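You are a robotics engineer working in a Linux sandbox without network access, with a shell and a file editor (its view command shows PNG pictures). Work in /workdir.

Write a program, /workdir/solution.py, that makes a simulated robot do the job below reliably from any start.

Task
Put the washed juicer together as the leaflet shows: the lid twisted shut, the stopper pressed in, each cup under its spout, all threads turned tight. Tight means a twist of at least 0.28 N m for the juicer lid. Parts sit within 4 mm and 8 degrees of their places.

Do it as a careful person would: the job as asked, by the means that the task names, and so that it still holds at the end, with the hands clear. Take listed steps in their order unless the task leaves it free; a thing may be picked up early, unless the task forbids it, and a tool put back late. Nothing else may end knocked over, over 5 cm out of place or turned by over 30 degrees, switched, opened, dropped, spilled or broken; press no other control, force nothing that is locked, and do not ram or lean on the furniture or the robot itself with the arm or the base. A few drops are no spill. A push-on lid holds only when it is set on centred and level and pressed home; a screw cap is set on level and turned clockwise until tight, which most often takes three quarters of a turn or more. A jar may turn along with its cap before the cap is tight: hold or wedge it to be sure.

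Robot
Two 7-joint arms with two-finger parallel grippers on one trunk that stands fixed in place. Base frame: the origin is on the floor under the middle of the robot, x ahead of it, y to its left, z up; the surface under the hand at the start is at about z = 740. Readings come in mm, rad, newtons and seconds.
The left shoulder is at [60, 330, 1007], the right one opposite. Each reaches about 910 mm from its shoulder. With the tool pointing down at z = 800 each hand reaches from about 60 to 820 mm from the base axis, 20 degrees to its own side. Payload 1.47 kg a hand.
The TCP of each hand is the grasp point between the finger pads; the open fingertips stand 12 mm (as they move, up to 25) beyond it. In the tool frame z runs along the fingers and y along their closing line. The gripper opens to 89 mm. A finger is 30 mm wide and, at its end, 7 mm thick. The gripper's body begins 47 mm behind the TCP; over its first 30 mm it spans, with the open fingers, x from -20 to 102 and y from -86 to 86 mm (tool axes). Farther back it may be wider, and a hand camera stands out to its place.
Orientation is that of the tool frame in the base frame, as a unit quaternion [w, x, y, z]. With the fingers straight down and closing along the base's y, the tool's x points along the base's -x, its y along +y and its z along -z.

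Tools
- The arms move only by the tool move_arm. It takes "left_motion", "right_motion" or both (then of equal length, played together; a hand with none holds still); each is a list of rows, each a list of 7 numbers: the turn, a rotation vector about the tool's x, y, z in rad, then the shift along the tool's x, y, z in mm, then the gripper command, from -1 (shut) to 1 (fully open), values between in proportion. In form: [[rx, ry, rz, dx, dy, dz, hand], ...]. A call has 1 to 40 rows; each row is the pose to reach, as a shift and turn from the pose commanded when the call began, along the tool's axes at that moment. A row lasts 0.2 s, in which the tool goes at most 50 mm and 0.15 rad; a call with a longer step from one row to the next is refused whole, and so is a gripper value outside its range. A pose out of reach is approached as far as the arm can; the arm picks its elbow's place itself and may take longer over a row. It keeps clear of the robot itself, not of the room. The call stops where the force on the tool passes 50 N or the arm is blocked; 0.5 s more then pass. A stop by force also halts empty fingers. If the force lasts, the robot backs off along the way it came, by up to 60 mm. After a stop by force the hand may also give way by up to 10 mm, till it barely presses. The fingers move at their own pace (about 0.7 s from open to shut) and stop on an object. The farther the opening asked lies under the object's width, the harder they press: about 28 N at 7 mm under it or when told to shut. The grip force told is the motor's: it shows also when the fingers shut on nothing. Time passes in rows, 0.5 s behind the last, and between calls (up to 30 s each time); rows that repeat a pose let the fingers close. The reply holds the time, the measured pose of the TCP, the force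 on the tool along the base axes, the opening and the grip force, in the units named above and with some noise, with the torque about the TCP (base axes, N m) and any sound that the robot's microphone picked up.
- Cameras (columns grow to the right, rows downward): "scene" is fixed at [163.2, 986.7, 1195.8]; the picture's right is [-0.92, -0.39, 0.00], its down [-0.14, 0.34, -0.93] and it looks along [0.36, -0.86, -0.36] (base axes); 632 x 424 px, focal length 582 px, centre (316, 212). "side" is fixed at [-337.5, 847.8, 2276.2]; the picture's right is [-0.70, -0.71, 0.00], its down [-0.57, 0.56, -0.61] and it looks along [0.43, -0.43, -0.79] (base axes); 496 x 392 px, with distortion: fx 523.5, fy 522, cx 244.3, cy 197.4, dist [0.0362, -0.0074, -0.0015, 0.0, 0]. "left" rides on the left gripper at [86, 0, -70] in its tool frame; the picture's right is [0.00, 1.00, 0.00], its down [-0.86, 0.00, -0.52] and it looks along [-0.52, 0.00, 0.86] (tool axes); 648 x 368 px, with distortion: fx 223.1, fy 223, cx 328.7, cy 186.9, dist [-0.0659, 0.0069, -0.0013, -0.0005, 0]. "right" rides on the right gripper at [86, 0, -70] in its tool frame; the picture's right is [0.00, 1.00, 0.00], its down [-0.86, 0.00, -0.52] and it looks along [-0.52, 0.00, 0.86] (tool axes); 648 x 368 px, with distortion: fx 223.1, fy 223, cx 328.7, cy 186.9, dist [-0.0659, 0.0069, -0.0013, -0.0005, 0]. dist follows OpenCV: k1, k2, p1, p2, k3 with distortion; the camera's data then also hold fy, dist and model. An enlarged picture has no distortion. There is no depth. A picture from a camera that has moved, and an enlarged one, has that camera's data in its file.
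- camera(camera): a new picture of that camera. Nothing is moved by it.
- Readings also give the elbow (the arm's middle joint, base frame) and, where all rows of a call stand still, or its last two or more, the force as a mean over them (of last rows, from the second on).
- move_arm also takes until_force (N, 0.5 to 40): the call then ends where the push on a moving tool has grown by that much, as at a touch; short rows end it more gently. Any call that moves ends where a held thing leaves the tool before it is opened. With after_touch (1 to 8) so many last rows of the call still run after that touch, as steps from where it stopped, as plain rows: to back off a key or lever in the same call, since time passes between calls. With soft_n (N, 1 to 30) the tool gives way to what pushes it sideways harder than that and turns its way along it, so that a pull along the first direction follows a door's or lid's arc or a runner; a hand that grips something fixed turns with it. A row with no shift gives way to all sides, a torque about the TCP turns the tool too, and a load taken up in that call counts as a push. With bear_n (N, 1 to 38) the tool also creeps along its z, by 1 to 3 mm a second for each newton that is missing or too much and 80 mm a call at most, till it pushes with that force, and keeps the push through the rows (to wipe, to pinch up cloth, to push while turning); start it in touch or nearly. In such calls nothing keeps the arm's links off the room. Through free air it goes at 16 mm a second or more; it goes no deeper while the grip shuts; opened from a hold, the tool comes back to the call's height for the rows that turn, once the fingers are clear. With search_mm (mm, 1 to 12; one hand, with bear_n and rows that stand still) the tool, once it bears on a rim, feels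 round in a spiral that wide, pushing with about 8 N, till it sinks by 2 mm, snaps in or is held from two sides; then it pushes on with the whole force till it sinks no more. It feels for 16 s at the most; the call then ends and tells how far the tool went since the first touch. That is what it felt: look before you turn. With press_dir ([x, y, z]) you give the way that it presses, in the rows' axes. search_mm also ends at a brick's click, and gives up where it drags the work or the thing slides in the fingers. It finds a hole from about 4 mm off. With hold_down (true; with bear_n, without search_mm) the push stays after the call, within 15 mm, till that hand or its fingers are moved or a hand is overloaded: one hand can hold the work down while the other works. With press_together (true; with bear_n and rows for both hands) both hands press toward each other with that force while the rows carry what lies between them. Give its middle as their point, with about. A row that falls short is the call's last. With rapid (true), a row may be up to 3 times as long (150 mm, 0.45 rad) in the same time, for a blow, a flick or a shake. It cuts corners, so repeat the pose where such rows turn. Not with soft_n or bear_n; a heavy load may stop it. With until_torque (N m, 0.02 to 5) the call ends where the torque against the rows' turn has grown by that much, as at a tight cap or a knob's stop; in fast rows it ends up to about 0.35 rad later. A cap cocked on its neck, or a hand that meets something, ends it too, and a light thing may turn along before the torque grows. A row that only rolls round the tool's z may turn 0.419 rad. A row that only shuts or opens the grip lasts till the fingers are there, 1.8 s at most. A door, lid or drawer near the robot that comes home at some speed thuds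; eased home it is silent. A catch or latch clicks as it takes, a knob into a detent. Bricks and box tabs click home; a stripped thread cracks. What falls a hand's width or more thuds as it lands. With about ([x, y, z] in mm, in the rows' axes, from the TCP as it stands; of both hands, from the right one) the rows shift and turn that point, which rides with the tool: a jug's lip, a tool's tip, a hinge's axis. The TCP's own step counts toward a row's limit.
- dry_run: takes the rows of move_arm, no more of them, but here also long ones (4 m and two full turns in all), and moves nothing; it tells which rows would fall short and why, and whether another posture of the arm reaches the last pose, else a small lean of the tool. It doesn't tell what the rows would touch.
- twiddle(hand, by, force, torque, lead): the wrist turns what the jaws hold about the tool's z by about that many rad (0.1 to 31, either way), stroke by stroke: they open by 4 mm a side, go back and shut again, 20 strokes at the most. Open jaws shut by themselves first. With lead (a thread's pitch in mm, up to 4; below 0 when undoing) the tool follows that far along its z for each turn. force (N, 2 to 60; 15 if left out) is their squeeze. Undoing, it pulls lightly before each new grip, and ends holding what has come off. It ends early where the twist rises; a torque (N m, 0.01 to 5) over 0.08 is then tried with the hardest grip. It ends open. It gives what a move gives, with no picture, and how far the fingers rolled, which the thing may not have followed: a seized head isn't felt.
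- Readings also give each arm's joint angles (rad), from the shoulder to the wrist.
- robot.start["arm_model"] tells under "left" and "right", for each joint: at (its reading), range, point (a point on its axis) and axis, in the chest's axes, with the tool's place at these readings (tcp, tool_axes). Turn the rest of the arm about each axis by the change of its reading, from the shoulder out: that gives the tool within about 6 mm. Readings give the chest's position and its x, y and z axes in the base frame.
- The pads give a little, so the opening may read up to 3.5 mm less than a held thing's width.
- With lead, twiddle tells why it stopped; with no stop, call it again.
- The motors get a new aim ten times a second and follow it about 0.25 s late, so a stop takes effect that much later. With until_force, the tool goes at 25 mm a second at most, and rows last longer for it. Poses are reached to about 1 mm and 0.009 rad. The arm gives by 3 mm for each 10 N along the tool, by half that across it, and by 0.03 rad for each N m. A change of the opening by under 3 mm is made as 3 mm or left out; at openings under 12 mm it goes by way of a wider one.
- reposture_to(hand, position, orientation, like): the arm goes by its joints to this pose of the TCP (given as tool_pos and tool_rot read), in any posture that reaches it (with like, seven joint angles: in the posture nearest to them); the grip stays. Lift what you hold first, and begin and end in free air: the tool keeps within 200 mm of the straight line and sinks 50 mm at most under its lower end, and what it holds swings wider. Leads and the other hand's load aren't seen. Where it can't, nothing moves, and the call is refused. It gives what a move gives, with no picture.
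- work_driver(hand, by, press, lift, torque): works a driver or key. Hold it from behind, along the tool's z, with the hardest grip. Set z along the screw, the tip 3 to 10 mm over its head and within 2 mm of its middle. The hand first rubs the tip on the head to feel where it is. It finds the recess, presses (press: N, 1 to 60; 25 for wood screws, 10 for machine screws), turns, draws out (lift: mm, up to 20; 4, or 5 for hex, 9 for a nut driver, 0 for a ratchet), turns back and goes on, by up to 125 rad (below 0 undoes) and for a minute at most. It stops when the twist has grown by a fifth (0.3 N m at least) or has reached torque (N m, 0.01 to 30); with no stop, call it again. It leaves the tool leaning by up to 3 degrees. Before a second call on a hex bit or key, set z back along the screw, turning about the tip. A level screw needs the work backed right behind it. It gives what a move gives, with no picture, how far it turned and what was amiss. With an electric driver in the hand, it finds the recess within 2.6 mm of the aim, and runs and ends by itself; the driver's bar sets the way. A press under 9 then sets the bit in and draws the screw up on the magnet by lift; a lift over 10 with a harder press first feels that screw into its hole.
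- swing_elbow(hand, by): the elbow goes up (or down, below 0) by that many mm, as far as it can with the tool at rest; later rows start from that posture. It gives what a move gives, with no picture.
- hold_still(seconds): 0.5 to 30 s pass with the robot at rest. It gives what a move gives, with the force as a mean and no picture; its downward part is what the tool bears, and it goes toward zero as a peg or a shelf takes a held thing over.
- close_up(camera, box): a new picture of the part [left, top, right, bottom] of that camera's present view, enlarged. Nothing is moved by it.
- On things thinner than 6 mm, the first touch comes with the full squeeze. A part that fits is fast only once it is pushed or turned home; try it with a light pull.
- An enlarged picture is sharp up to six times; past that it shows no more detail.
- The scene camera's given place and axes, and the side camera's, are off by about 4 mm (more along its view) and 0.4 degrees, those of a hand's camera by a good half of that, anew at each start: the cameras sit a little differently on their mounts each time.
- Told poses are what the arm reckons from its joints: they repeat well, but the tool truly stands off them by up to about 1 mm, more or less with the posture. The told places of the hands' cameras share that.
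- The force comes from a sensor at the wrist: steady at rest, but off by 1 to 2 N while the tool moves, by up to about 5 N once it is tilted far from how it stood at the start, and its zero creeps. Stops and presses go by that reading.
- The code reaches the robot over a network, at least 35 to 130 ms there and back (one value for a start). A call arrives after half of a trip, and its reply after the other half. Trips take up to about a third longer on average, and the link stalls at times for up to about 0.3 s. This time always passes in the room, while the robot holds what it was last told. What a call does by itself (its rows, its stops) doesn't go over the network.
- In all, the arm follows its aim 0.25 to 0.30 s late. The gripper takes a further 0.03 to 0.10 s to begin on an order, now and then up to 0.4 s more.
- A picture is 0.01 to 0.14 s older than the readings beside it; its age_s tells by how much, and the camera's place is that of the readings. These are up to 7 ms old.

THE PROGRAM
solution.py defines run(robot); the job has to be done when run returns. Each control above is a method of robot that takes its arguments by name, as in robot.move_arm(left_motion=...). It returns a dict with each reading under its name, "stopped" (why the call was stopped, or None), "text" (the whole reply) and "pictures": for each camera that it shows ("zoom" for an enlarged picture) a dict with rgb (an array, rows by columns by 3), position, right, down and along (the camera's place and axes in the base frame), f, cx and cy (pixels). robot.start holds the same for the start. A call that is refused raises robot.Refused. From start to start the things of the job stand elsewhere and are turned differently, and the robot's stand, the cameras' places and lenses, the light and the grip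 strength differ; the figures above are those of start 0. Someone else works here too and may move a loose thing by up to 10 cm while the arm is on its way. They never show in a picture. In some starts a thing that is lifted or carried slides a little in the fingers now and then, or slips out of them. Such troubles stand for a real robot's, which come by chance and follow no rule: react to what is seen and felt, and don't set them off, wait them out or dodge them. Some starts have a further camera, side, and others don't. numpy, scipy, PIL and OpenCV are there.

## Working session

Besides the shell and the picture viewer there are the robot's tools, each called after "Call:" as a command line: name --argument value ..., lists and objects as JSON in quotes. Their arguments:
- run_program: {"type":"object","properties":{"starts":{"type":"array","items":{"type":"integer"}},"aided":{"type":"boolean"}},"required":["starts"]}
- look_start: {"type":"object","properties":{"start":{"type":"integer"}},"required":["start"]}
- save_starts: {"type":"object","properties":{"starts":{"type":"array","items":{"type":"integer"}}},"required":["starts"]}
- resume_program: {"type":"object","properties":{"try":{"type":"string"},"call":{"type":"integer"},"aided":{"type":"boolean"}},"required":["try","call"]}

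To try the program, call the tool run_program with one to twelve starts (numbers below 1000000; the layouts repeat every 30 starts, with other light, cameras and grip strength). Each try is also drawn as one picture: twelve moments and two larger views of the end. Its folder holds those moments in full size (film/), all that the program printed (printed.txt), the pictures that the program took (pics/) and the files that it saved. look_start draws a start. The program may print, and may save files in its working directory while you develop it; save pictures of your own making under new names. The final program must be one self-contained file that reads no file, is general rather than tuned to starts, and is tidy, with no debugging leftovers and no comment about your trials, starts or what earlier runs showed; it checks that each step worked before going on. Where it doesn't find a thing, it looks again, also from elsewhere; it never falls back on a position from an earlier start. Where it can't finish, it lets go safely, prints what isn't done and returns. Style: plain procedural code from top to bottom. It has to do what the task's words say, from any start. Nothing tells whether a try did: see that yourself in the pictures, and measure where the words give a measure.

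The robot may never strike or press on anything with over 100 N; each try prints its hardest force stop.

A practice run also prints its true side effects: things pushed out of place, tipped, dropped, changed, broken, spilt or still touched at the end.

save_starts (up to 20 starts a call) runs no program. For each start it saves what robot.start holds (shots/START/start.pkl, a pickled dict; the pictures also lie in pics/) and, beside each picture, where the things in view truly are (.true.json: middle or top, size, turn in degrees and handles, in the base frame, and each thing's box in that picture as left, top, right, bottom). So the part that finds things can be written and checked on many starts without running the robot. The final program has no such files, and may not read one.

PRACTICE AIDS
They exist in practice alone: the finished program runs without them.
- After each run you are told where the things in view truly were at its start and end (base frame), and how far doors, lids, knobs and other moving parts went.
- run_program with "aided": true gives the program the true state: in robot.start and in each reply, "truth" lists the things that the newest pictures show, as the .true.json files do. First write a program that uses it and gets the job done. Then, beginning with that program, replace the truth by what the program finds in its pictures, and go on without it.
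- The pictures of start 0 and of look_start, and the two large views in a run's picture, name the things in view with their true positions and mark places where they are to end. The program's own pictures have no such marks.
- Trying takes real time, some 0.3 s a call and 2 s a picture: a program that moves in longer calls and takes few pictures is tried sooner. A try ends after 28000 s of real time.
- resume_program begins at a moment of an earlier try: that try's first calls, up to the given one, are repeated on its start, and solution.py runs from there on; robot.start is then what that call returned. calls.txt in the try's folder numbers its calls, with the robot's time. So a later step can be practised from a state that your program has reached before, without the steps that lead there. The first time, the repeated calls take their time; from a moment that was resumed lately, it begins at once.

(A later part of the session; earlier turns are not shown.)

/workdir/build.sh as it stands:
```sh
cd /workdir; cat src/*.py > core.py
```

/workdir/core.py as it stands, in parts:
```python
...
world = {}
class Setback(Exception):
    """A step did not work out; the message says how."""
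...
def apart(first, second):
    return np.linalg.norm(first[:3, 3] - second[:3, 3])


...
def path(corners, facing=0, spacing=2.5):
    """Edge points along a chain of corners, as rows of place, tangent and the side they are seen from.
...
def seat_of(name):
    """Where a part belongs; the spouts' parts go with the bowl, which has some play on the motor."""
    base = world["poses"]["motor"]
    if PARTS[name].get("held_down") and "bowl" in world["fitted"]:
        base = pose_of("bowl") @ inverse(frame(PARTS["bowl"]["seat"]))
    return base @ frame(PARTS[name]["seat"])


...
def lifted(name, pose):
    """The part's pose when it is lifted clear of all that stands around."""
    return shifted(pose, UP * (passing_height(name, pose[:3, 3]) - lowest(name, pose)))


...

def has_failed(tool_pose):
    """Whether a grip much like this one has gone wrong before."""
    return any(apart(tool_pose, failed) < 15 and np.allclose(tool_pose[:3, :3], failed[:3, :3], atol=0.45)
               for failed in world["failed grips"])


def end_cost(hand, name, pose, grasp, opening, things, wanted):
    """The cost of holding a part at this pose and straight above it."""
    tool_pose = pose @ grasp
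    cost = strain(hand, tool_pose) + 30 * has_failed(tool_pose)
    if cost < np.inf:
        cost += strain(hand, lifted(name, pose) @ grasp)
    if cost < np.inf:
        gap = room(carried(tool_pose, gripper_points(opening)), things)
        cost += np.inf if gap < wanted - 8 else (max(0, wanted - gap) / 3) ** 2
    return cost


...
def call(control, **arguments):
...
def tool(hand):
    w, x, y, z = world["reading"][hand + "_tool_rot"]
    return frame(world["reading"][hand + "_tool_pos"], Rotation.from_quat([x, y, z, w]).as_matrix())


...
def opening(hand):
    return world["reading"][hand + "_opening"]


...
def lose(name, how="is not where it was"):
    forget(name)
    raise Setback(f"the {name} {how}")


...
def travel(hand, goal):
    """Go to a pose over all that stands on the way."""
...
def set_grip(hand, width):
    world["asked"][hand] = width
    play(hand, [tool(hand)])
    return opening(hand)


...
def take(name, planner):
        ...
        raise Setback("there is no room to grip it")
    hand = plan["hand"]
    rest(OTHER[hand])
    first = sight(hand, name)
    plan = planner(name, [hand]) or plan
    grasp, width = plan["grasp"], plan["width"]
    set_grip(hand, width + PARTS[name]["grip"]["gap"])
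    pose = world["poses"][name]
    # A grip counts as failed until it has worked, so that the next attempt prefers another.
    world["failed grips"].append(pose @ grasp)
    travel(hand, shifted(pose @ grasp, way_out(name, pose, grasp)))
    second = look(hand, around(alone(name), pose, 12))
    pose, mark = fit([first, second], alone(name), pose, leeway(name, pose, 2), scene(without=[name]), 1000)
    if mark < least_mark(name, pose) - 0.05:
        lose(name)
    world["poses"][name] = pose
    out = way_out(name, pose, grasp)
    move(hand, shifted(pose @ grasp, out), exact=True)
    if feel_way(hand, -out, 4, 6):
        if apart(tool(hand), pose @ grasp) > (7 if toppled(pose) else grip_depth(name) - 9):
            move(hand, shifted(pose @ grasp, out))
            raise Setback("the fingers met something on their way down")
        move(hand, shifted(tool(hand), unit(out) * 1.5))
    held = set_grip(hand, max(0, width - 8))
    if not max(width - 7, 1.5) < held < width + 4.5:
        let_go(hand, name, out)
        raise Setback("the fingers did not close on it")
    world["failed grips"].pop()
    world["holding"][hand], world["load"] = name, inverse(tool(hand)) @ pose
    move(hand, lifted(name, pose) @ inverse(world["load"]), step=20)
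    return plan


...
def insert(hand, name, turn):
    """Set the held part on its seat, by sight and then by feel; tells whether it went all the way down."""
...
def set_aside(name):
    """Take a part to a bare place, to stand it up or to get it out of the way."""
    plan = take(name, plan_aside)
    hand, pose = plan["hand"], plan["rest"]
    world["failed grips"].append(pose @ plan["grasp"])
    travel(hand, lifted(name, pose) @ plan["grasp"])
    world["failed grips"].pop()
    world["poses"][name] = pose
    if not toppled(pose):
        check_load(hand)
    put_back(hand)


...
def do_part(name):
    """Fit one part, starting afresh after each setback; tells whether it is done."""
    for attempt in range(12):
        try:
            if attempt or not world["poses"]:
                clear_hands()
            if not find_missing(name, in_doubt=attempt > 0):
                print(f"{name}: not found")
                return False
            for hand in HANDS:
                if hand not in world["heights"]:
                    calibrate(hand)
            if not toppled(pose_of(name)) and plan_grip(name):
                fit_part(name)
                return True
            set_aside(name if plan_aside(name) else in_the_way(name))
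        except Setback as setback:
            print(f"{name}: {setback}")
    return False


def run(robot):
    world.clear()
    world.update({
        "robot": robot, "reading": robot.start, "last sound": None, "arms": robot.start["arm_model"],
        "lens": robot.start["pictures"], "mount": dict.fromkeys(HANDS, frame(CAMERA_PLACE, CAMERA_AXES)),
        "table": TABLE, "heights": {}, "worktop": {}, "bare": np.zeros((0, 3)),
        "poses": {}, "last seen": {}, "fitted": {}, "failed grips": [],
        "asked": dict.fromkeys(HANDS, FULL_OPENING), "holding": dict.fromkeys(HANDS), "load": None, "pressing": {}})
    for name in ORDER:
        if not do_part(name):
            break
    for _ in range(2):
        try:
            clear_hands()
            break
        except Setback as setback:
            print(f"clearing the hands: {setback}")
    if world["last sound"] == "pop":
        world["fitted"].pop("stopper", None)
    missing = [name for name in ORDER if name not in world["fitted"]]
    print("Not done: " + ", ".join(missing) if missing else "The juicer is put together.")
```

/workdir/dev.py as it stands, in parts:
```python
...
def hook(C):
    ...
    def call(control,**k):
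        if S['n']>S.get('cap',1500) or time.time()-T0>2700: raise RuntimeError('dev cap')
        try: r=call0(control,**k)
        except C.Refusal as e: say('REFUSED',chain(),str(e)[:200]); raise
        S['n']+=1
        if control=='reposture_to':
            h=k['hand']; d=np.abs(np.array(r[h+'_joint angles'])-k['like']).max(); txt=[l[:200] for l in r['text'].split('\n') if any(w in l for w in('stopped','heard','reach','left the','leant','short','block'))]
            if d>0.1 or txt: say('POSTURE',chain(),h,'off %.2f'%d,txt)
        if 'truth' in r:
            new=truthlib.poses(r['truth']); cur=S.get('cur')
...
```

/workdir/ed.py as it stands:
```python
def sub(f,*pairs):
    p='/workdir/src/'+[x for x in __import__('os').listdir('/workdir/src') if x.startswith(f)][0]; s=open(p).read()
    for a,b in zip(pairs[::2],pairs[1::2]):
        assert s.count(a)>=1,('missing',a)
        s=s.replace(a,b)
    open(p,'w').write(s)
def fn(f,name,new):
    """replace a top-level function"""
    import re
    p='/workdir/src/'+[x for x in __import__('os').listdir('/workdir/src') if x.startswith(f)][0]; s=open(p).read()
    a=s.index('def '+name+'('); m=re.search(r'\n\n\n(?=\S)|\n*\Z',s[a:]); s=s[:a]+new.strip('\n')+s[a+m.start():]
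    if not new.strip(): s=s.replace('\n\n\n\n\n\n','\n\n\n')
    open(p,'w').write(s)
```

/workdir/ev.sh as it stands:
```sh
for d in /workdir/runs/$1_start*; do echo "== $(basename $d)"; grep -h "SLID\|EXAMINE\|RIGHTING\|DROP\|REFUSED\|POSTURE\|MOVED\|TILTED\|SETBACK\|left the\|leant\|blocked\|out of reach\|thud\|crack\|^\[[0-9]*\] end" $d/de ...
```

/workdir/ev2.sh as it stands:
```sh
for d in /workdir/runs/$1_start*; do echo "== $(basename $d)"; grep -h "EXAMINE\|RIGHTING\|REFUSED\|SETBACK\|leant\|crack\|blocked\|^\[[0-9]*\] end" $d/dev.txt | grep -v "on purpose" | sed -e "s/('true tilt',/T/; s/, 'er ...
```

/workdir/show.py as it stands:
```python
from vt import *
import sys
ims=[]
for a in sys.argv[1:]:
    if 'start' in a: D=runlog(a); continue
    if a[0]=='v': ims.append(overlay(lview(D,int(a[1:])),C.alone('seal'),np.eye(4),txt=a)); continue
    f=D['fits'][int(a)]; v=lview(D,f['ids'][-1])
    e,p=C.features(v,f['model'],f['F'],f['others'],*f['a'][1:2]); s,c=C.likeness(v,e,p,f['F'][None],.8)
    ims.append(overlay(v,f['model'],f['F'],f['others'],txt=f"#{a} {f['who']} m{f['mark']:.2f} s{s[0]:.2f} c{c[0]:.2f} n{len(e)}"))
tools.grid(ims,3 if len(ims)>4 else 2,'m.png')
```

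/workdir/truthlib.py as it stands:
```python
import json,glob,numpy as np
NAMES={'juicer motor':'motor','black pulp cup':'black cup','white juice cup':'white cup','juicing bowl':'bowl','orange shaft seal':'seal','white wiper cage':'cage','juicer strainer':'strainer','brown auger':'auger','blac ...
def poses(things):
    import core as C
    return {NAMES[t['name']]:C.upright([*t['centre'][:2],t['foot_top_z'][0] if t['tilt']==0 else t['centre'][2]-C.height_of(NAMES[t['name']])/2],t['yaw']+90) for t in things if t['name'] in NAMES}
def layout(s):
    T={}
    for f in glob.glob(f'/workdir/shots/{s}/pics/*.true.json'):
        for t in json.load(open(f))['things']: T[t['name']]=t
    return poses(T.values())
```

```bash
cd /workdir && cat > e21.py <<'EOF'
from ed import *
sub('g', '''    # A grip counts as failed until it has worked, so that the next attempt prefers another.
    world["failed grips"].append(pose @ grasp)
''', '''    world["tried grips"].append(pose @ grasp)
''')
sub('g', '''        raise Setback("the fingers did not close on it")
    world["failed grips"].pop()
''', '''        raise Setback("the fingers did not close on it")
''')
sub('g', '''    world["failed grips"].append(pose @ plan["grasp"])
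    travel(hand, lifted(name, pose) @ plan["grasp"])
    world["failed grips"].pop()
''', '''    world["tried grips"].append(pose @ plan["grasp"])
    travel(hand, lifted(name, pose) @ plan["grasp"])
''')
sub('g', '''    """Fit one part, starting afresh after each setback; tells whether it is done."""
''', '''    """Fit one part, starting afresh and with another grip after each setback; tells whether it is done."""
    world["tried grips"].clear()
''')
sub('g', '"failed grips": [],', '"tried grips": [],')
fn('c', 'has_failed', '''def times_tried(tool_pose):
    """How often a grip much like this one has been tried already."""
    return sum(apart(tool_pose, tried) < 15 and np.allclose(tool_pose[:3, :3], tried[:3, :3], atol=0.45)
               for tried in world["tried grips"])
''')
sub('c', '30 * has_failed(tool_pose)', '15 * times_tried(tool_pose)')
EOF
python e21.py && sh build.sh && diff core_v6.py core.py; grep -n "failed" core.py
cat > inject3.py <<'EOF'
"""dev: let parts fall at a random moment of their ordinary way, then go on with the job"""
import core as C, dev, numpy as np, traceback, sys
def run(robot):
    S,save=dev.hook(C); W=C.world; S['cap']=2600
    rng=np.random.default_rng(int(robot.start['pictures']['left']['rgb'].sum())+1)
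    names=['black cup','white cup','bowl','seal','stopper','gate','cage','strainer','auger','lid','hopper','pusher']
    left={n:int(rng.integers(1,9)) for n in rng.choice(names,2,replace=False)}
    S['say']('PLAN',left)
    def wrap(f):
        def g(hand,*a,**k):
            r=f(hand,*a,**k); n=W['holding'][hand]
            if n in left:
                left[n]-=1
                if left[n]<=0:
                    del left[n]; P=C.tool(hand)@W['load']; W['poses'][n]=P; W['holding'][hand]=None
                    C.set_grip(hand,C.opening(hand)+6); C.call('hold_still',seconds=0.5)
                    S['say']('DROP',n,'from',P[:3,3],'seat',C.seat_of(n)[:3,3])
                    C.lose(n,'was dropped on purpose')
            return r
        return g
    C.follow=wrap(C.follow); C.reposture=wrap(C.reposture)
    try: C.run(robot)
    except Exception as e: print('EXC',repr(e)); traceback.print_exc(file=S['out'])
    finally: S['say']('end',list(C.world['fitted']),'table',C.world['table'],'elbow',S['elbow']); save()
EOF
sed -i 's/time.time()-T0>2700/time.time()-T0>3300/' dev.py
cat > solution.py <<'EOF'
import sys; sys.path.insert(0,'/workdir')
import inject3
def run(robot): inject3.run(robot)
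EOF
python -c "import core, inject3"
```

```text
498,501c498,501
< def has_failed(tool_pose):
<     """Whether a grip much like this one has gone wrong before."""
<     return any(apart(tool_pose, failed) < 15 and np.allclose(tool_pose[:3, :3], failed[:3, :3], atol=0.45)
<                for failed in world["failed grips"])
---
> def times_tried(tool_pose):
>     """How often a grip much like this one has been tried already."""
>     return sum(apart(tool_pose, tried) < 15 and np.allclose(tool_pose[:3, :3], tried[:3, :3], atol=0.45)
>                for tried in world["tried grips"])
507c507
<     cost = strain(hand, tool_pose) + 30 * has_failed(tool_pose)
---
>     cost = strain(hand, tool_pose) + 15 * times_tried(tool_pose)
613c613,614
<         if SIDE[hand] * pose[1, 3] < -170 or strain(hand, pose @ grasp) == np.inf:
---
>         crossing = -SIDE[hand] * carried(pose @ grasp, [UP * 0, UP * -247])[:, 1]
>         if (crossing > (170, 130)).any() or strain(hand, pose @ grasp) == np.inf:
1394a1396
>     world["tried grips"].append(pose @ grasp)
1405d1406
<             world["failed grips"].append(pose @ grasp)
1411d1411
<         world["failed grips"].append(pose @ grasp)
1657c1657
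<     world["poses"][name] = pose
---
>     world["tried grips"].append(pose @ plan["grasp"])
1658a1659
>     world["poses"][name] = pose
1684c1685,1686
<     """Fit one part, starting afresh after each setback; tells whether it is done."""
---
>     """Fit one part, starting afresh and with another grip after each setback; tells whether it is done."""
>     world["tried grips"].clear()
1710c1712
<         "poses": {}, "last seen": {}, "fitted": {}, "failed grips": [],
---
>         "poses": {}, "last seen": {}, "fitted": {}, "tried grips": [],
```

Call:
run_program --starts '[1,3,6,10,12,14,17,19,22,27]' --aided true

```text
start 1: the program ran to its end; ended at 1822 s after 1280 calls; force stops 0; side effects: none; picture: runs/050_start1/film.png
truly, at the start (base frame, mm): juicer motor middle [652.0, 21.0, 825.0], turned -93.0 degrees; black pulp cup middle [488.0, 233.0, 794.0], turned -90.0 degrees; white juice cup middle [486.0, -400.0, 794.0], turned -90.0 degrees; juicing bowl middle [700.0, 325.0, 777.0], turned -90.0 degrees; orange shaft seal middle [606.0, -205.0, 748.0], turned -90.0 degrees; white wiper cage middle [708.0, -232.0, 776.0], turned -90.0 degrees; juicer strainer middle [711.0, -380.0, 782.0], turned -90.0 degrees; brown auger middle [586.0, 255.0, 784.0], turned -90.0 degrees; black hopper middle [505.0, -230.0, 765.0], turned -90.0 degrees; red pusher middle [590.0, -400.0, 790.0], turned -90.0 degrees; orange pulp gate middle [563.0, -327.0, 762.0], turned -90.0 degrees; juicer lid middle [518.0, 388.0, 798.0], turned -90.0 degrees; orange juice stopper middle [596.0, -270.0, 757.0], turned -90.0 degrees; green tray middle [608.0, -305.0, 748.0], turned -90.0 degrees
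truly, at the end (base frame, mm): juicer motor middle [652.0, 21.0, 825.0], turned -93.0 degrees; black pulp cup middle [658.0, 125.0, 800.0], turned -139.0 degrees; white juice cup middle [647.0, -84.0, 800.0], turned 153.0 degrees; juicing bowl middle [652.0, 21.0, 898.0], turned -93.0 degrees; orange shaft seal middle [652.0, 22.0, 881.0], turned -84.0 degrees; white wiper cage middle [652.0, 22.0, 909.0], turned -93.0 degrees; juicer strainer middle [652.0, 23.0, 915.0], turned -18.0 degrees; brown auger middle [651.0, 21.0, 927.0], turned -93.0 degrees; black hopper middle [653.0, 22.0, 1034.0], turned -45.0 degrees; red pusher middle [653.0, 23.0, 1024.0], turned -3.0 degrees; orange pulp gate middle [657.0, 120.0, 907.0], turned -93.0 degrees; juicer lid middle [652.0, 21.0, 975.0], turned 55.0 degrees; orange juice stopper middle [647.0, -76.0, 905.0], turned -74.0 degrees; tea towel middle [200.0, -675.0, 999.0], its own corners [[416.0, -669.0, 847.0], [-3.0, -663.0, 833.0], [-12.0, -682.0, 852.0], [395.0, -691.0, 835.0]], 6% lying open
white cup: the white cup was dropped on purpose
auger: the auger was dropped on purpose
lid: the lid slipped out of the fingers
The juicer is put together.

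start 3: the program ran to its end; ended at 491 s after 329 calls; force stops 0; side effects: juicer bowl on the floor; picture: runs/050_start3/film.png
truly, at the start (base frame, mm): juicer motor middle [544.0, 48.0, 825.0], turned -87.0 degrees; black pulp cup middle [397.0, 277.0, 794.0], turned -87.0 degrees; white juice cup middle [386.0, -350.0, 794.0], turned -90.0 degrees; juicing bowl middle [604.0, 380.0, 777.0], turned -87.0 degrees; orange shaft seal middle [506.0, -155.0, 748.0], turned -90.0 degrees; white wiper cage middle [608.0, -182.0, 776.0], turned -90.0 degrees; juicer strainer middle [611.0, -330.0, 782.0], turned -90.0 degrees; brown auger middle [494.0, 304.0, 784.0], turned -87.0 degrees; black hopper middle [405.0, -180.0, 765.0], turned -90.0 degrees; red pusher middle [490.0, -350.0, 790.0], turned -90.0 degrees; orange pulp gate middle [463.0, -277.0, 762.0], turned -90.0 degrees; juicer lid middle [419.0, 433.0, 798.0], turned -87.0 degrees; orange juice stopper middle [496.0, -220.0, 757.0], turned -90.0 degrees; green tray middle [508.0, -255.0, 748.0], turned -90.0 degrees; blue tray middle [512.0, 375.0, 746.0], turned -87.0 degrees
truly, at the end (base frame, mm): juicer motor middle [544.0, 48.0, 825.0], turned -87.0 degrees; black pulp cup middle [538.0, 152.0, 800.0], turned -130.0 degrees; white juice cup middle [549.0, -57.0, 800.0], turned -27.0 degrees; juicing bowl middle [478.0, -28.0, 33.0], turned -8.0 degrees; orange shaft seal middle [506.0, -155.0, 748.0], turned -90.0 degrees; white wiper cage middle [608.0, -182.0, 776.0], turned -90.0 degrees; juicer strainer middle [611.0, -330.0, 782.0], turned -90.0 degrees; brown auger middle [494.0, 304.0, 784.0], turned -87.0 degrees; black hopper middle [405.0, -180.0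, 765.0], turned -90.0 degrees; red pusher middle [490.0, -350.0, 790.0], turned -90.0 degrees; orange pulp gate middle [463.0, -277.0, 762.0], turned -90.0 degrees; juicer lid middle [419.0, 433.0, 798.0], turned -87.0 degrees; orange juice stopper middle [496.0, -220.0, 757.0], turned -90.0 degrees; tea towel middle [100.0, -625.0, 999.0], its own corners [[316.0, -619.0, 847.0], [-103.0, -613.0, 833.0], [-112.0, -632.0, 852.0], [295.0, -641.0, 835.0]], 6% lying open
bowl: the bowl was dropped on purpose
bowl: not found
Not done: bowl, seal, stopper, gate, cage, strainer, auger, lid, hopper, pusher

start 6: the program ran to its end; ended at 1075 s after 658 calls; force stops 0; side effects: none; picture: runs/050_start6/film.png
truly, at the start (base frame, mm): juicer motor middle [646.0, 104.0, 825.0], turned -99.0 degrees; black pulp cup middle [475.0, 329.0, 794.0], turned -90.0 degrees; white juice cup middle [486.0, -300.0, 794.0], turned -90.0 degrees; juicing bowl middle [687.0, 421.0, 777.0], turned -90.0 degrees; orange shaft seal middle [606.0, -105.0, 748.0], turned -90.0 degrees; white wiper cage middle [708.0, -132.0, 776.0], turned -90.0 degrees; juicer strainer middle [711.0, -280.0, 782.0], turned -90.0 degrees; brown auger middle [573.0, 351.0, 784.0], turned -90.0 degrees; black hopper middle [505.0, -130.0, 765.0], turned -90.0 degrees; red pusher middle [590.0, -300.0, 790.0], turned -90.0 degrees; orange pulp gate middle [563.0, -227.0, 762.0], turned -90.0 degrees; juicer lid middle [505.0, 484.0, 798.0], turned -90.0 degrees; orange juice stopper middle [596.0, -170.0, 757.0], turned -90.0 degrees; green tray middle [608.0, -205.0, 748.0], turned -90.0 degrees
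truly, at the end (base frame, mm): juicer motor middle [646.0, 104.0, 825.0], turned -99.0 degrees; black pulp cup middle [662.0, 206.0, 800.0], turned -159.0 degrees; white juice cup middle [632.0, 1.0, 800.0], turned -38.0 degrees; juicing bowl middle [647.0, 104.0, 898.0], turned -99.0 degrees; orange shaft seal middle [647.0, 104.0, 881.0], turned -129.0 degrees; white wiper cage middle [647.0, 102.0, 910.0], turned -99.0 degrees; juicer strainer middle [648.0, 101.0, 915.0], turned -99.0 degrees; brown auger middle [652.0, 87.0, 941.0], turned -104.0 degrees; black hopper middle [505.0, -130.0, 765.0], turned -90.0 degrees; red pusher middle [590.0, -300.0, 790.0], turned -90.0 degrees; orange pulp gate middle [662.0, 202.0, 907.0], turned -99.0 degrees; juicer lid middle [505.0, 484.0, 798.0], turned -90.0 degrees; orange juice stopper middle [632.0, 7.0, 905.0], turned -65.0 degrees; tea towel middle [200.0, -575.0, 999.0], its own corners [[416.0, -569.0, 847.0], [-3.0, -563.0, 833.0], [-12.0, -582.0, 852.0], [395.0, -591.0, 835.0]], 6% lying open
auger: the auger was dropped on purpose
auger: not found
Not done: auger, lid, hopper, pusher

start 10: the program ran to its end; ended at 1657 s after 1269 calls; force stops 0; side effects: none; picture: runs/050_start10/film.png
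truly, at the start (base frame, mm): juicer motor middle [638.0, 100.0, 825.0], turned -93.0 degrees; black pulp cup middle [487.0, 315.0, 794.0], turned -88.0 degrees; white juice cup middle [486.0, -300.0, 794.0], turned -90.0 degrees; juicing bowl middle [696.0, 412.0, 777.0], turned -88.0 degrees; orange shaft seal middle [606.0, -105.0, 748.0], turned -90.0 degrees; white wiper cage middle [708.0, -132.0, 776.0], turned -90.0 degrees; juicer strainer middle [711.0, -280.0, 782.0], turned -90.0 degrees; brown auger middle [584.0, 339.0, 784.0], turned -88.0 degrees; black hopper middle [505.0, -130.0, 765.0], turned -90.0 degrees; red pusher middle [590.0, -300.0, 790.0], turned -90.0 degrees; orange pulp gate middle [563.0, -227.0, 762.0], turned -90.0 degrees; juicer lid middle [512.0, 470.0, 798.0], turned -88.0 degrees; orange juice stopper middle [596.0, -170.0, 757.0], turned -90.0 degrees; green tray middle [608.0, -205.0, 748.0], turned -90.0 degrees
truly, at the end (base frame, mm): juicer motor middle [640.0, 100.0, 825.0], turned -93.0 degrees; black pulp cup middle [646.0, 204.0, 800.0], turned -152.0 degrees; white juice cup middle [635.0, -4.0, 800.0], turned 39.0 degrees; juicing bowl middle [642.0, 99.0, 902.0], turned -90.0 degrees; orange shaft seal middle [640.0, 100.0, 885.0], turned -149.0 degrees; white wiper cage middle [708.0, -132.0, 776.0], turned -90.0 degrees; juicer strainer middle [711.0, -280.0, 782.0], turned -90.0 degrees; brown auger middle [584.0, 339.0, 784.0], turned -88.0 degrees; black hopper middle [505.0, -130.0, 765.0], turned -90.0 degrees; red pusher middle [590.0, -300.0, 790.0], turned -90.0 degrees; orange pulp gate middle [563.0, -227.0, 762.0], turned -90.0 degrees; juicer lid middle [512.0, 470.0, 798.0], turned -88.0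 degrees; orange juice stopper middle [642.0, 28.0, 909.0], turned -162.0 degrees; tea towel middle [200.0, -575.0, 999.0], its own corners [[416.0, -569.0, 847.0], [-3.0, -563.0, 833.0], [-12.0, -582.0, 852.0], [395.0, -591.0, 835.0]], 6% lying open
white cup: the white cup was dropped on purpose
stopper: the stopper was dropped on purpose
stopper: the right hand did not find what it was to press on
stopper: the right hand did not find what it was to press on
stopper: the right hand did not find what it was to press on
stopper: the right hand did not find what it was to press on
stopper: the right hand did not find what it was to press on
stopper: the right hand did not find what it was to press on
stopper: the right hand did not find what it was to press on
stopper: the right hand did not find what it was to press on
stopper: the right hand did not find what it was to press on
stopper: the right hand did not find what it was to press on
stopper: the right hand did not find what it was to press on
clearing the hands: the right arm did not get where it was sent
Not done: stopper, gate, cage, strainer, auger, lid, hopper, pusher

start 12: the program ran to its end; ended at 1162 s after 816 calls; force stops 0; side effects: none; picture: runs/050_start12/film.png
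truly, at the start (base frame, mm): juicer motor middle [546.0, -30.0, 825.0], turned -89.0 degrees; black pulp cup middle [388.0, 183.0, 794.0], turned -90.0 degrees; white juice cup middle [387.0, -443.0, 794.0], turned -93.0 degrees; juicing bowl middle [600.0, 275.0, 777.0], turned -90.0 degrees; orange shaft seal middle [517.0, -254.0, 748.0], turned -93.0 degrees; white wiper cage middle [617.0, -287.0, 776.0], turned -93.0 degrees; juicer strainer middle [613.0, -434.0, 782.0], turned -93.0 degrees; brown auger middle [486.0, 205.0, 784.0], turned -90.0 degrees; black hopper middle [415.0, -274.0, 765.0], turned -93.0 degrees; red pusher middle [491.0, -448.0, 790.0], turned -93.0 degrees; orange pulp gate middle [468.0, -374.0, 762.0], turned -93.0 degrees; juicer lid middle [418.0, 338.0, 798.0], turned -90.0 degrees; orange juice stopper middle [504.0, -319.0, 757.0], turned -93.0 degrees; green tray middle [514.0, -354.0, 748.0], turned -93.0 degrees; blue tray middle [508.0, 275.0, 746.0], turned -90.0 degrees; tea towel middle [100.0, -725.0, 999.0], its own corners [[315.0, -719.0, 847.0], [-103.0, -713.0, 833.0], [-112.0, -732.0, 852.0], [295.0, -741.0, 835.0]], 6% lying open
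truly, at the end (base frame, mm): juicer motor middle [546.0, -30.0, 825.0], turned -89.0 degrees; black pulp cup middle [544.0, 73.0, 800.0], turned -119.0 degrees; white juice cup middle [548.0, -135.0, 800.0], turned -17.0 degrees; juicing bowl middle [546.0, -31.0, 898.0], turned -88.0 degrees; orange shaft seal middle [546.0, -30.0, 881.0], turned -20.0 degrees; white wiper cage middle [547.0, -32.0, 909.0], turned -96.0 degrees; juicer strainer middle [546.0, -31.0, 915.0], turned -44.0 degrees; brown auger middle [546.0, -30.0, 927.0], turned -87.0 degrees; black hopper middle [546.0, -30.0, 1034.0], turned -64.0 degrees; red pusher middle [546.0, -30.0, 1024.0], turned -31.0 degrees; orange pulp gate middle [544.0, 68.0, 907.0], turned -89.0 degrees; juicer lid middle [546.0, -31.0, 975.0], turned 73.0 degrees; orange juice stopper middle [549.0, -129.0, 905.0], turned -77.0 degrees; tea towel middle [100.0, -725.0, 999.0], its own corners [[315.0, -719.0, 847.0], [-103.0, -713.0, 833.0], [-112.0, -732.0, 852.0], [295.0, -741.0, 835.0]], 6% lying open
white cup: the white cup is not where it was
bowl: the bowl was dropped on purpose
seal: the seal was dropped on purpose
The juicer is put together.

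start 14: the program ran to its end; ended at 853 s after 667 calls; force stops 0; side effects: juicer lid broken; picture: runs/050_start14/film.png
truly, at the start (base frame, mm): juicer motor middle [553.0, 66.0, 825.0], turned -85.0 degrees; black pulp cup middle [388.0, 283.0, 794.0], turned -90.0 degrees; white juice cup middle [386.0, -350.0, 794.0], turned -90.0 degrees; juicing bowl middle [600.0, 375.0, 777.0], turned -90.0 degrees; orange shaft seal middle [506.0, -155.0, 748.0], turned -90.0 degrees; white wiper cage middle [608.0, -182.0, 776.0], turned -90.0 degrees; juicer strainer middle [611.0, -330.0, 782.0], turned -90.0 degrees; brown auger middle [486.0, 305.0, 784.0], turned -90.0 degrees; black hopper middle [405.0, -180.0, 765.0], turned -90.0 degrees; red pusher middle [490.0, -350.0, 790.0], turned -90.0 degrees; orange pulp gate middle [463.0, -277.0, 762.0], turned -90.0 degrees; juicer lid middle [418.0, 438.0, 798.0], turned -90.0 degrees; orange juice stopper middle [496.0, -220.0, 757.0], turned -90.0 degrees; green tray middle [508.0, -255.0, 748.0], turned -90.0 degrees; blue tray middle [508.0, 375.0, 746.0], turned -90.0 degrees
truly, at the end (base frame, mm): juicer motor middle [553.0, 66.0, 825.0], turned -85.0 degrees; black pulp cup middle [543.0, 170.0, 800.0], turned -130.0 degrees; white juice cup middle [564.0, -38.0, 800.0], turned -24.0 degrees; juicing bowl middle [554.0, 65.0, 898.0], turned -85.0 degrees; orange shaft seal middle [553.0, 66.0, 881.0], turned -57.0 degrees; white wiper cage middle [555.0, 65.0, 909.0], turned -85.0 degrees; juicer strainer middle [556.0, 64.0, 915.0], turned -64.0 degrees; brown auger middle [553.0, 66.0, 927.0], turned -83.0 degrees; black hopper middle [405.0, -180.0, 765.0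], turned -90.0 degrees; red pusher middle [490.0, -350.0, 790.0], turned -90.0 degrees; orange pulp gate middle [546.0, 164.0, 907.0], turned -85.0 degrees; juicer lid middle [-8459.0, 5806.0, -59947.0], turned -153.0 degrees; orange juice stopper middle [563.0, -32.0, 905.0], turned -70.0 degrees; tea towel middle [100.0, -625.0, 999.0], its own corners [[316.0, -619.0, 847.0], [-103.0, -613.0, 833.0], [-112.0, -632.0, 852.0], [295.0, -641.0, 835.0]], 6% lying open
strainer: the strainer was dropped on purpose
lid: the lid was dropped on purpose
lid: not found
Not done: lid, hopper, pusher

start 17: the program ran to its end; ended at 1269 s after 832 calls; force stops 0; side effects: none; picture: runs/050_start17/film.png
truly, at the start (base frame, mm): juicer motor middle [657.0, 61.0, 825.0], turned -74.0 degrees; black pulp cup middle [488.0, 283.0, 794.0], turned -90.0 degrees; white juice cup middle [486.0, -350.0, 794.0], turned -90.0 degrees; juicing bowl middle [700.0, 375.0, 777.0], turned -90.0 degrees; orange shaft seal middle [606.0, -155.0, 748.0], turned -90.0 degrees; white wiper cage middle [708.0, -182.0, 776.0], turned -90.0 degrees; juicer strainer middle [711.0, -330.0, 782.0], turned -90.0 degrees; brown auger middle [586.0, 305.0, 784.0], turned -90.0 degrees; black hopper middle [505.0, -180.0, 765.0], turned -90.0 degrees; red pusher middle [590.0, -350.0, 790.0], turned -90.0 degrees; orange pulp gate middle [563.0, -277.0, 762.0], turned -90.0 degrees; juicer lid middle [518.0, 438.0, 798.0], turned -90.0 degrees; orange juice stopper middle [596.0, -220.0, 757.0], turned -90.0 degrees; green tray middle [608.0, -255.0, 748.0], turned -90.0 degrees; blue tray middle [608.0, 375.0, 746.0], turned -90.0 degrees
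truly, at the end (base frame, mm): juicer motor middle [657.0, 61.0, 825.0], turned -74.0 degrees; black pulp cup middle [628.0, 161.0, 800.0], turned -135.0 degrees; white juice cup middle [684.0, -39.0, 800.0], turned -15.0 degrees; juicing bowl middle [657.0, 61.0, 898.0], turned -75.0 degrees; orange shaft seal middle [657.0, 61.0, 881.0], turned -48.0 degrees; white wiper cage middle [657.0, 60.0, 909.0], turned -74.0 degrees; juicer strainer middle [657.0, 61.0, 915.0], turned -89.0 degrees; brown auger middle [657.0, 61.0, 927.0], turned -74.0 degrees; black hopper middle [657.0, 62.0, 1034.0], turned -120.0 degrees; red pusher middle [656.0, 62.0, 1024.0], turned 12.0 degrees; orange pulp gate middle [632.0, 157.0, 907.0], turned 103.0 degrees; juicer lid middle [657.0, 61.0, 975.0], turned 54.0 degrees; orange juice stopper middle [681.0, -34.0, 905.0], turned -73.0 degrees; tea towel middle [200.0, -625.0, 999.0], its own corners [[416.0, -619.0, 847.0], [-3.0, -613.0, 833.0], [-12.0, -632.0, 852.0], [395.0, -641.0, 835.0]], 6% lying open
gate: the gate was dropped on purpose
strainer: the strainer was dropped on purpose
The juicer is put together.

start 19: the program ran to its end; ended at 976 s after 589 calls; force stops 0; side effects: none; picture: runs/050_start19/film.png
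truly, at the start (base frame, mm): juicer motor middle [541.0, 106.0, 825.0], turned -94.0 degrees; black pulp cup middle [393.0, 328.0, 794.0], turned -90.0 degrees; white juice cup middle [386.0, -300.0, 794.0], turned -90.0 degrees; juicing bowl middle [605.0, 419.0, 777.0], turned -90.0 degrees; orange shaft seal middle [506.0, -105.0, 748.0], turned -90.0 degrees; white wiper cage middle [608.0, -132.0, 776.0], turned -90.0 degrees; juicer strainer middle [611.0, -280.0, 782.0], turned -90.0 degrees; brown auger middle [491.0, 350.0, 784.0], turned -90.0 degrees; black hopper middle [405.0, -130.0, 765.0], turned -90.0 degrees; red pusher middle [490.0, -300.0, 790.0], turned -90.0 degrees; orange pulp gate middle [463.0, -227.0, 762.0], turned -90.0 degrees; juicer lid middle [424.0, 483.0, 798.0], turned -90.0 degrees; orange juice stopper middle [496.0, -170.0, 757.0], turned -90.0 degrees; green tray middle [508.0, -205.0, 748.0], turned -90.0 degrees
truly, at the end (base frame, mm): juicer motor middle [541.0, 106.0, 825.0], turned -94.0 degrees; black pulp cup middle [549.0, 210.0, 800.0], turned -155.0 degrees; white juice cup middle [534.0, 3.0, 800.0], turned -34.0 degrees; juicing bowl middle [542.0, 106.0, 898.0], turned -95.0 degrees; orange shaft seal middle [541.0, 106.0, 881.0], turned -43.0 degrees; white wiper cage middle [542.0, 105.0, 909.0], turned -100.0 degrees; juicer strainer middle [663.0, 373.0, 789.0], turned -149.0 degrees; brown auger middle [491.0, 350.0, 784.0], turned -90.0 degrees; black hopper middle [405.0, -129.0, 765.0], turned -90.0 degrees; red pusher middle [490.0, -299.0, 790.0], turned -90.0 degrees; orange pulp gate middle [550.0, 204.0, 907.0], turned 85.0 degrees; juicer lid middle [424.0, 483.0, 798.0], turned -90.0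 degrees; orange juice stopper middle [533.0, 8.0, 905.0], turned -80.0 degrees; tea towel middle [100.0, -575.0, 999.0], its own corners [[316.0, -569.0, 847.0], [-103.0, -563.0, 833.0], [-112.0, -582.0, 852.0], [295.0, -591.0, 835.0]], 6% lying open
gate: the gate was dropped on purpose
strainer: the strainer was dropped on purpose
strainer: not found
Not done: strainer, auger, lid, hopper, pusher

start 22: the program ran to its end; ended at 1108 s after 796 calls; force stops 0; side effects: none; picture: runs/050_start22/film.png
truly, at the start (base frame, mm): juicer motor middle [492.0, 162.0, 825.0], turned -86.0 degrees; black pulp cup middle [338.0, 383.0, 794.0], turned -90.0 degrees; white juice cup middle [336.0, -250.0, 794.0], turned -90.0 degrees; juicing bowl middle [550.0, 475.0, 777.0], turned -90.0 degrees; orange shaft seal middle [456.0, -55.0, 748.0], turned -90.0 degrees; white wiper cage middle [558.0, -82.0, 776.0], turned -90.0 degrees; juicer strainer middle [561.0, -230.0, 782.0], turned -90.0 degrees; brown auger middle [436.0, 405.0, 784.0], turned -90.0 degrees; black hopper middle [355.0, -80.0, 765.0], turned -90.0 degrees; red pusher middle [440.0, -250.0, 790.0], turned -90.0 degrees; orange pulp gate middle [413.0, -177.0, 762.0], turned -90.0 degrees; juicer lid middle [368.0, 538.0, 798.0], turned -90.0 degrees; orange juice stopper middle [446.0, -120.0, 757.0], turned -90.0 degrees; green tray middle [458.0, -155.0, 748.0], turned -90.0 degrees
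truly, at the end (base frame, mm): juicer motor middle [492.0, 162.0, 825.0], turned -86.0 degrees; black pulp cup middle [484.0, 266.0, 800.0], turned 95.0 degrees; white juice cup middle [498.0, 58.0, 800.0], turned 50.0 degrees; juicing bowl middle [492.0, 161.0, 898.0], turned -88.0 degrees; orange shaft seal middle [492.0, 161.0, 881.0], turned -43.0 degrees; white wiper cage middle [492.0, 162.0, 909.0], turned -91.0 degrees; juicer strainer middle [491.0, 163.0, 915.0], turned -28.0 degrees; brown auger middle [492.0, 162.0, 927.0], turned -18.0 degrees; black hopper middle [492.0, 162.0, 1034.0], turned -101.0 degrees; red pusher middle [492.0, 162.0, 1024.0], turned -104.0 degrees; orange pulp gate middle [489.0, 260.0, 907.0], turned -87.0 degrees; juicer lid middle [492.0, 161.0, 975.0], turned 44.0 degrees; orange juice stopper middle [496.0, 63.0, 905.0], turned -84.0 degrees; tea towel middle [50.0, -525.0, 999.0], its own corners [[266.0, -519.0, 847.0], [-153.0, -513.0, 833.0], [-162.0, -532.0, 852.0], [245.0, -541.0, 835.0]], 6% lying open; blue tray middle [458.0, 475.0, 746.0], turned -90.0 degrees
black cup: the black cup was dropped on purpose
bowl: the bowl was dropped on purpose
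The juicer is put together.

start 27: the program ran to its end; ended at 1231 s after 892 calls; force stops 0; side effects: none; picture: runs/050_start27/film.png
truly, at the start (base frame, mm): juicer motor middle [656.0, 5.0, 825.0], turned -93.0 degrees; black pulp cup middle [488.0, 233.0, 794.0], turned -90.0 degrees; white juice cup middle [486.0, -400.0, 794.0], turned -90.0 degrees; juicing bowl middle [700.0, 325.0, 777.0], turned -90.0 degrees; orange shaft seal middle [606.0, -205.0, 748.0], turned -90.0 degrees; white wiper cage middle [708.0, -232.0, 776.0], turned -90.0 degrees; juicer strainer middle [711.0, -380.0, 782.0], turned -90.0 degrees; brown auger middle [586.0, 255.0, 784.0], turned -90.0 degrees; black hopper middle [505.0, -230.0, 765.0], turned -90.0 degrees; red pusher middle [590.0, -400.0, 790.0], turned -90.0 degrees; orange pulp gate middle [563.0, -327.0, 762.0], turned -90.0 degrees; juicer lid middle [518.0, 388.0, 798.0], turned -90.0 degrees; orange juice stopper middle [596.0, -270.0, 757.0], turned -90.0 degrees; green tray middle [608.0, -305.0, 748.0], turned -90.0 degrees; tea towel middle [200.0, -675.0, 999.0], its own corners [[416.0, -669.0, 847.0], [-3.0, -663.0, 833.0], [-12.0, -682.0, 852.0], [395.0, -691.0, 835.0]], 6% lying open
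truly, at the end (base frame, mm): juicer motor middle [656.0, 5.0, 825.0], turned -93.0 degrees; black pulp cup middle [662.0, 109.0, 800.0], turned -138.0 degrees; white juice cup middle [650.0, -100.0, 800.0], turned -18.0 degrees; juicing bowl middle [656.0, 4.0, 898.0], turned -93.0 degrees; orange shaft seal middle [656.0, 4.0, 881.0], turned 25.0 degrees; white wiper cage middle [656.0, 5.0, 909.0], turned -93.0 degrees; juicer strainer middle [656.0, 5.0, 915.0], turned -16.0 degrees; brown auger middle [656.0, 5.0, 927.0], turned -93.0 degrees; black hopper middle [656.0, 4.0, 1034.0], turned -47.0 degrees; red pusher middle [656.0, 5.0, 1024.0], turned 12.0 degrees; orange pulp gate middle [662.0, 103.0, 907.0], turned -93.0 degrees; juicer lid middle [656.0, 4.0, 975.0], turned 98.0 degrees; orange juice stopper middle [652.0, -94.0, 905.0], turned -60.0 degrees; tea towel middle [200.0, -675.0, 999.0], its own corners [[416.0, -669.0, 847.0], [-3.0, -663.0, 833.0], [-12.0, -682.0, 852.0], [395.0, -691.0, 835.0]], 6% lying open
bowl: the bowl was dropped on purpose
seal: the seal was dropped on purpose
seal: the seal is not where it was
The juicer is put together.
```

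```bash
cd /workdir && for s in 6 19 10; do echo "== $s"; grep -h "DROP\|SETBACK\|EXAMINE\|RIGHTING\|TILTED\|MOVED" runs/050_start$s/dev.txt | sed -e "s/('true tilt',/T/; s/, 'err', array(/ /" | sed -n '/DROP/,$p' | grep -v "on purpose" | cut -c1-170 | head -22; done
```

```text
== 6
[474] DROP auger from [647.  102.8 964.6] seat [646.9 103.3 885.7]
[510] #577 EXAMINE auger at [646.9 103.3 929.2] mark 0.30 tilt 14 T 27 [ 1.7, -6.7, -5.2]))
[527] #636 EXAMINE auger at [734.7  10.2 784.5] mark 0.06 tilt 47 T 27 [  71.9,  -63.9, -160. ]))
[543] #695 EXAMINE auger at [691.9  13.3 782.9] mark 0.08 tilt 77 T 27 [  29.1, -109.7, -165.8]))
[575] #1082 EXAMINE auger at [646.9 103.3 929.2] mark 0.29 tilt 13 T 27 [-0.4, -8.4, -6.7]))
[588] #1141 EXAMINE auger at [720.6  98.7 771.1] mark 0.19 tilt 88 T 27 [  32.2,   20.3, -171. ]))
[602] #1200 EXAMINE auger at [722.2 101.1 784.6] mark 0.09 tilt 62 T 27 [  73.1,  -24.6, -162.8]))
[630] #1587 EXAMINE auger at [646.9 103.3 929.2] mark 0.32 tilt 13 T 27 [-0.2, -8.9, -7.2]))
[644] #1646 EXAMINE auger at [743.2  -6.1 771.1] mark 0.09 tilt 84 T 27 [  88.6, -126.1, -169.2]))
[656] #1705 EXAMINE auger at [ 560.6 -195.2  784. ] mark 0.07 tilt 85 T 27 [ -85.5, -293.2, -174.4]))
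== 19
[303] DROP gate from [ 463.2 -226.9  777. ] seat [549.2 205.5 888.8]
[338] #840 EXAMINE gate at [ 465.6 -226.1  762.5] mark 0.66 tilt 5 T 0 [-0.9, -0.2, -0.1]))
[461] TILTED {'name': 'juicer strainer', 'centre': [539.0, 104.0, 955.0], 'size': [96.0, 96.0, 76.0], 'yaw': -68.0, 'tilt': 45, 'foot_top_z': [893.0, 1017.0]}
[462] DROP strainer from [501.6 104.9 993.3] seat [541.3 107.  876.8]
[494] TILTED {'name': 'juicer strainer', 'centre': [535.0, 108.0, 957.0], 'size': [96.0, 96.0, 76.0], 'yaw': -73.0, 'tilt': 41, 'foot_top_z': [896.0, 1017.0]}
[495] MOVED bowl [-3.  3.  8.] to [538. 110. 873.] tilt 8 last seen at call 494 during strainer reposture<g<follow_by_joints
[495] MOVED seal [1.  0.  8.5] to [542.  106.  885.5] tilt 8 last seen at call 494 during strainer reposture<g<follow_by_joints
[495] MOVED cage [-4.  5.  7.] to [536.  112.  884.5] tilt 9 last seen at call 494 during strainer reposture<g<follow_by_joints
[495] TILTED {'name': 'juicer strainer', 'centre': [531.0, 121.0, 960.0], 'size': [96.0, 96.0, 76.0], 'yaw': -91.0, 'tilt': 33, 'foot_top_z': [900.0, 1020.0]}
[495] MOVED gate [-2.  5. -4.] to [547. 210. 885.] tilt 10 last seen at call 494 during strainer reposture<g<follow_by_joints
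[495] MOVED stopper [-4.  5. 18.] to [528.  14. 910.] tilt 8 last seen at call 494 during strainer reposture<g<follow_by_joints
[496] TILTED {'name': 'juicer strainer', 'centre': [531.0, 121.0, 960.0], 'size': [96.0, 96.0, 76.0], 'yaw': -91.0, 'tilt': 34, 'foot_top_z': [900.0, 1020.0]}
[497] MOVED bowl [ 4. -4. -8.] to [542. 106. 865.] tilt 0 last seen at call 496 during strainer reposture<g<follow_by_joints
[497] MOVED seal [-1.   0.  -8.5] to [541. 106. 877.] tilt 0 last seen at call 496 during strainer reposture<g<follow_by_joints
[497] MOVED cage [ 6.  -7.  -7.5] to [542. 105. 877.] tilt 0 last seen at call 496 during strainer reposture<g<follow_by_joints
[497] TILTED {'name': 'juicer strainer', 'centre': [663.0, 373.0, 789.0], 'size': [96.0, 96.0, 76.0], 'yaw': -149.0, 'tilt': 172, 'foot_top_z': [741.0, 836.0]}
[497] MOVED gate [ 3. -6.  4.] to [550. 204. 889.] tilt 0 last seen at call 496 during strainer reposture<g<follow_by_joints
[497] MOVED stopper [  5.  -6. -18.] to [533.   8. 892.] tilt 0 last seen at call 496 during strainer reposture<g<follow_by_joints
[500] #1137 EXAMINE strainer at [611.9  28.3 790.6] mark 0.07 tilt 59 T 172 [ -83. , -356.2,    7.1]))
[530] #1383 EXAMINE strainer at [493.9 184.6 790.2] mark 0.06 tilt 83 T 172 [-138.4, -181.1,    3. ]))
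[546] #1419 EXAMINE strainer at [476.2   3.5 791.2] mark 0.09 tilt 61 T 172 [-134.4, -362. ,    4.3]))
[558] #1455 EXAMINE strainer at [461.7 236.3 790.5] mark 0.09 tilt 62 T 172 [-207.1, -162.5,    7.6]))
== 10
[127] DROP white cup from [609.1 -28.1 886.8] seat [629.7  -7.6 749.6]
[163] #400 EXAMINE white cup at [629.7  -7.6 802.6] mark 0.15 tilt 77 T 91 [115.3,  20.1,  31.8]))
[177] #448 EXAMINE white cup at [509.9 -26.3 772.8] mark 0.73 tilt 90 T 91 [ 1.9,  0.3, -0.8]))
[177] RIGHTING white cup right width 58 from -14/55 to 72/35 at [500. -10. 740.] upright
[177] RIGHTING white cup right width 58 from -14/55 to 72/35 at [500. -10. 740.] upright
[182] RIGHTING white cup right width 58 from -14/55 to 72/35 at [500. -10. 740.] upright
[195] TILTED {'name': 'white juice cup', 'centre': [513.0, -28.0, 807.0], 'size': [58.0, 58.0, 100.0], 'yaw': -104.0, 'tilt': 90, 'foot_top_z': [767.0, 847.0]}
[197] TILTED {'name': 'white juice cup', 'centre': [515.0, -18.0, 872.0], 'size': [58.0, 58.0, 100.0], 'yaw': -81.0, 'tilt': 75, 'foot_top_z': [821.0, 923.0]}
[198] TILTED {'name': 'white juice cup', 'centre': [513.0, -7.0, 863.0], 'size': [58.0, 58.0, 100.0], 'yaw': -59.0, 'tilt': 60, 'foot_top_z': [804.0, 923.0]}
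[199] TILTED {'name': 'white juice cup', 'centre': [508.0, -1.0, 856.0], 'size': [58.0, 58.0, 100.0], 'yaw': -39.0, 'tilt': 45, 'foot_top_z': [793.0, 920.0]}
[200] TILTED {'name': 'white juice cup', 'centre': [503.0, -1.0, 851.0], 'size': [58.0, 58.0, 100.0], 'yaw': -20.0, 'tilt': 29, 'foot_top_z': [788.0, 914.0]}
[201] TILTED {'name': 'white juice cup', 'centre': [499.0, -4.0, 849.0], 'size': [58.0, 58.0, 100.0], 'yaw': -3.0, 'tilt': 15, 'foot_top_z': [791.0, 907.0]}
[378] TILTED {'name': 'orange juice stopper', 'centre': [624.0, -93.0, 757.0], 'size': [22.0, 22.0, 26.0], 'yaw': 54.0, 'tilt': 180, 'foot_top_z': [744.0, 770.0]}
[379] DROP stopper from [628.8 -49.8 927.1] seat [631.7  -0.  891.6]
[416] #875 EXAMINE stopper at [623.  -94.4 756.5] mark 0.83 tilt 0 T 180 [ 2.3, -0.2, -6.8]))
[434] TILTED {'name': 'orange juice stopper', 'centre': [625.0, -91.0, 757.0], 'size': [22.0, 22.0, 26.0], 'yaw': 55.0, 'tilt': 179, 'foot_top_z': [744.0, 771.0]}
[465] TILTED {'name': 'orange juice stopper', 'centre': [634.0, 2.0, 914.0], 'size': [22.0, 22.0, 26.0], 'yaw': -53.0, 'tilt': 176, 'foot_top_z': [900.0, 928.0]}
[468] TILTED {'name': 'orange juice stopper', 'centre': [637.0, 4.0, 915.0], 'size': [22.0, 22.0, 26.0], 'yaw': -53.0, 'tilt': 172, 'foot_top_z': [900.0, 930.0]}
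[469] TILTED {'name': 'orange juice stopper', 'centre': [637.0, 4.0, 915.0], 'size': [22.0, 22.0, 26.0], 'yaw': -52.0, 'tilt': 174, 'foot_top_z': [900.0, 929.0]}
[470] TILTED {'name': 'orange juice stopper', 'centre': [637.0, 4.0, 914.0], 'size': [22.0, 22.0, 26.0], 'yaw': -52.0, 'tilt': 175, 'foot_top_z': [900.0, 928.0]}
[471] TILTED {'name': 'orange juice stopper', 'centre': [638.0, 4.0, 914.0], 'size': [22.0, 22.0, 26.0], 'yaw': -52.0, 'tilt': 176, 'foot_top_z': [901.0, 928.0]}
[471] SETBACK stopper the right hand did not find what it was to press on
```

```bash
cd /workdir && cat vt.py | head -40; cat t22.py | head -40; python show.py 050_start6 577 1587
```

```text
import pickle,glob,numpy as np,cv2,tools,core as C,time
from PIL import Image
np.set_printoptions(precision=2,suppress=True,linewidth=190)
def logs(pat='runs/01[34]_*'):
    return {f.split('/')[-2]:pickle.load(open(f,'rb')) for f in sorted(glob.glob('/workdir/'+pat+'/log.pkl'))}
from scipy.spatial.transform import Rotation as Rot
NOM=C.frame(C.CAMERA_PLACE,C.CAMERA_AXES)
def view(l,mount=None,fromtool=True):
    C.world['mount']={l['hand']:NOM if mount is None else NOM@mount}
    r={}
    for h in C.HANDS:
        T=l['tool'][h]; x,y,z,w=Rot.from_matrix(T[:3,:3]).as_quat(); r[h+'_tool_pos']=T[:3,3]; r[h+'_tool_rot']=[w,x,y,z]; r[h+'_opening']=l['opening'][h]
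    C.world['reading']=r
    v=C.make_view(l["hand"],l["pic"],l.get("dist",200)); v['rgb']=l['pic']['rgb'].astype(np.float32)
    return v
def six(T): return np.r_[T[:3,3],Rot.from_matrix(T[:3,:3]).as_rotvec(degrees=True)]
def overlay(v,model,pose,others={},gain=1.5,txt=None):
    rgb=v['rgb'] if 'rgb' in v else np.clip(v['image']**2-6,0,255)
    im=np.clip(255*(rgb/255.)**(1/gain),0,255).astype(np.uint8).copy()
    e,p=C.features(v,model,pose,others)
    if len(e):
        aim,w=C.match_edges(v,e,pose,0.8); ok=np.abs(w).sum(1)>0
        for u,o in zip(C.project(v,e[:,:3],pose),ok):
            a,b=int(round(u[0])),int(round(u[1])); im[b:b+2,a:a+2]=(0,255,0) if o else (255,0,255)
    if txt: cv2.putText(im,txt,(3,14),0,0.5,(255,255,0),1)
    return im
def setup(log):
    C.world['table']=740.
    C.world['worktop']={h:C.worktop_colour([view(l) for l in log if l['tag']=='survey' and l['hand']==h]) for h in C.HANDS}
def rectv(v,T,z,xr,yr,s,gain=1.8,step=10,cyl=None):
    xs=np.arange(xr[0],xr[1],1/s); ys=np.arange(yr[1],yr[0],-1/s)
    X,Y=np.meshgrid(xs,ys)
    if cyl: P=np.dstack([cyl*np.cos(X/cyl),cyl*np.sin(X/cyl),Y])
    else: P=np.dstack([X,Y,0*X+z])
    im=C.sample(v['rgb'],C.project(v,P,T))
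    im=np.clip(255*(im/255)**(1/gain),0,255).astype(np.uint8).copy(); ov=im.copy()
    for x in range(int(np.ceil(xr[0]/step))*step,int(xr[1]),step):
        a=int(round((x-xr[0])*s)); cv2.line(ov,(a,0),(a,len(ys)),(255,255,255),1); cv2.putText(im,str(x),(a+1,10),0,0.33,(255,255,0),1)
    for y in range(int(np.ceil(yr[0]/step))*step,int(yr[1]),step):
        b=int(round((yr[1]-y)*s)); cv2.line(ov,(0,b),(len(xs),b),(255,255,255),1); cv2.putText(im,str(y),(1,b-2),0,0.33,(255,255,0),1)
from vt import *
import time
for d in ('035_start1','035_start9','032_start22','032_start8','035_start27'):
    D=runlog(d); ids=[i for i,l in enumerate(D['log']) if l['tag']=='survey'][:4]; V=[lview(D,i) for i in ids]
    C.world['poses']={}; C.world['fitted']={}; C.world['table']=740.
    t=time.time(); r=sorted(C.hunt(V,'auger'),key=lambda e:-e[1]); T=D['log'][ids[-1]]['truth']['auger']
    print(d,'%.1fs'%(time.time()-t),[(round(float(m),2),(p-T)[:2,3].round().tolist(),round(C.wrap(C.yaw_of(p)-C.yaw_of(T)))) for p,m in r[:4]])
```

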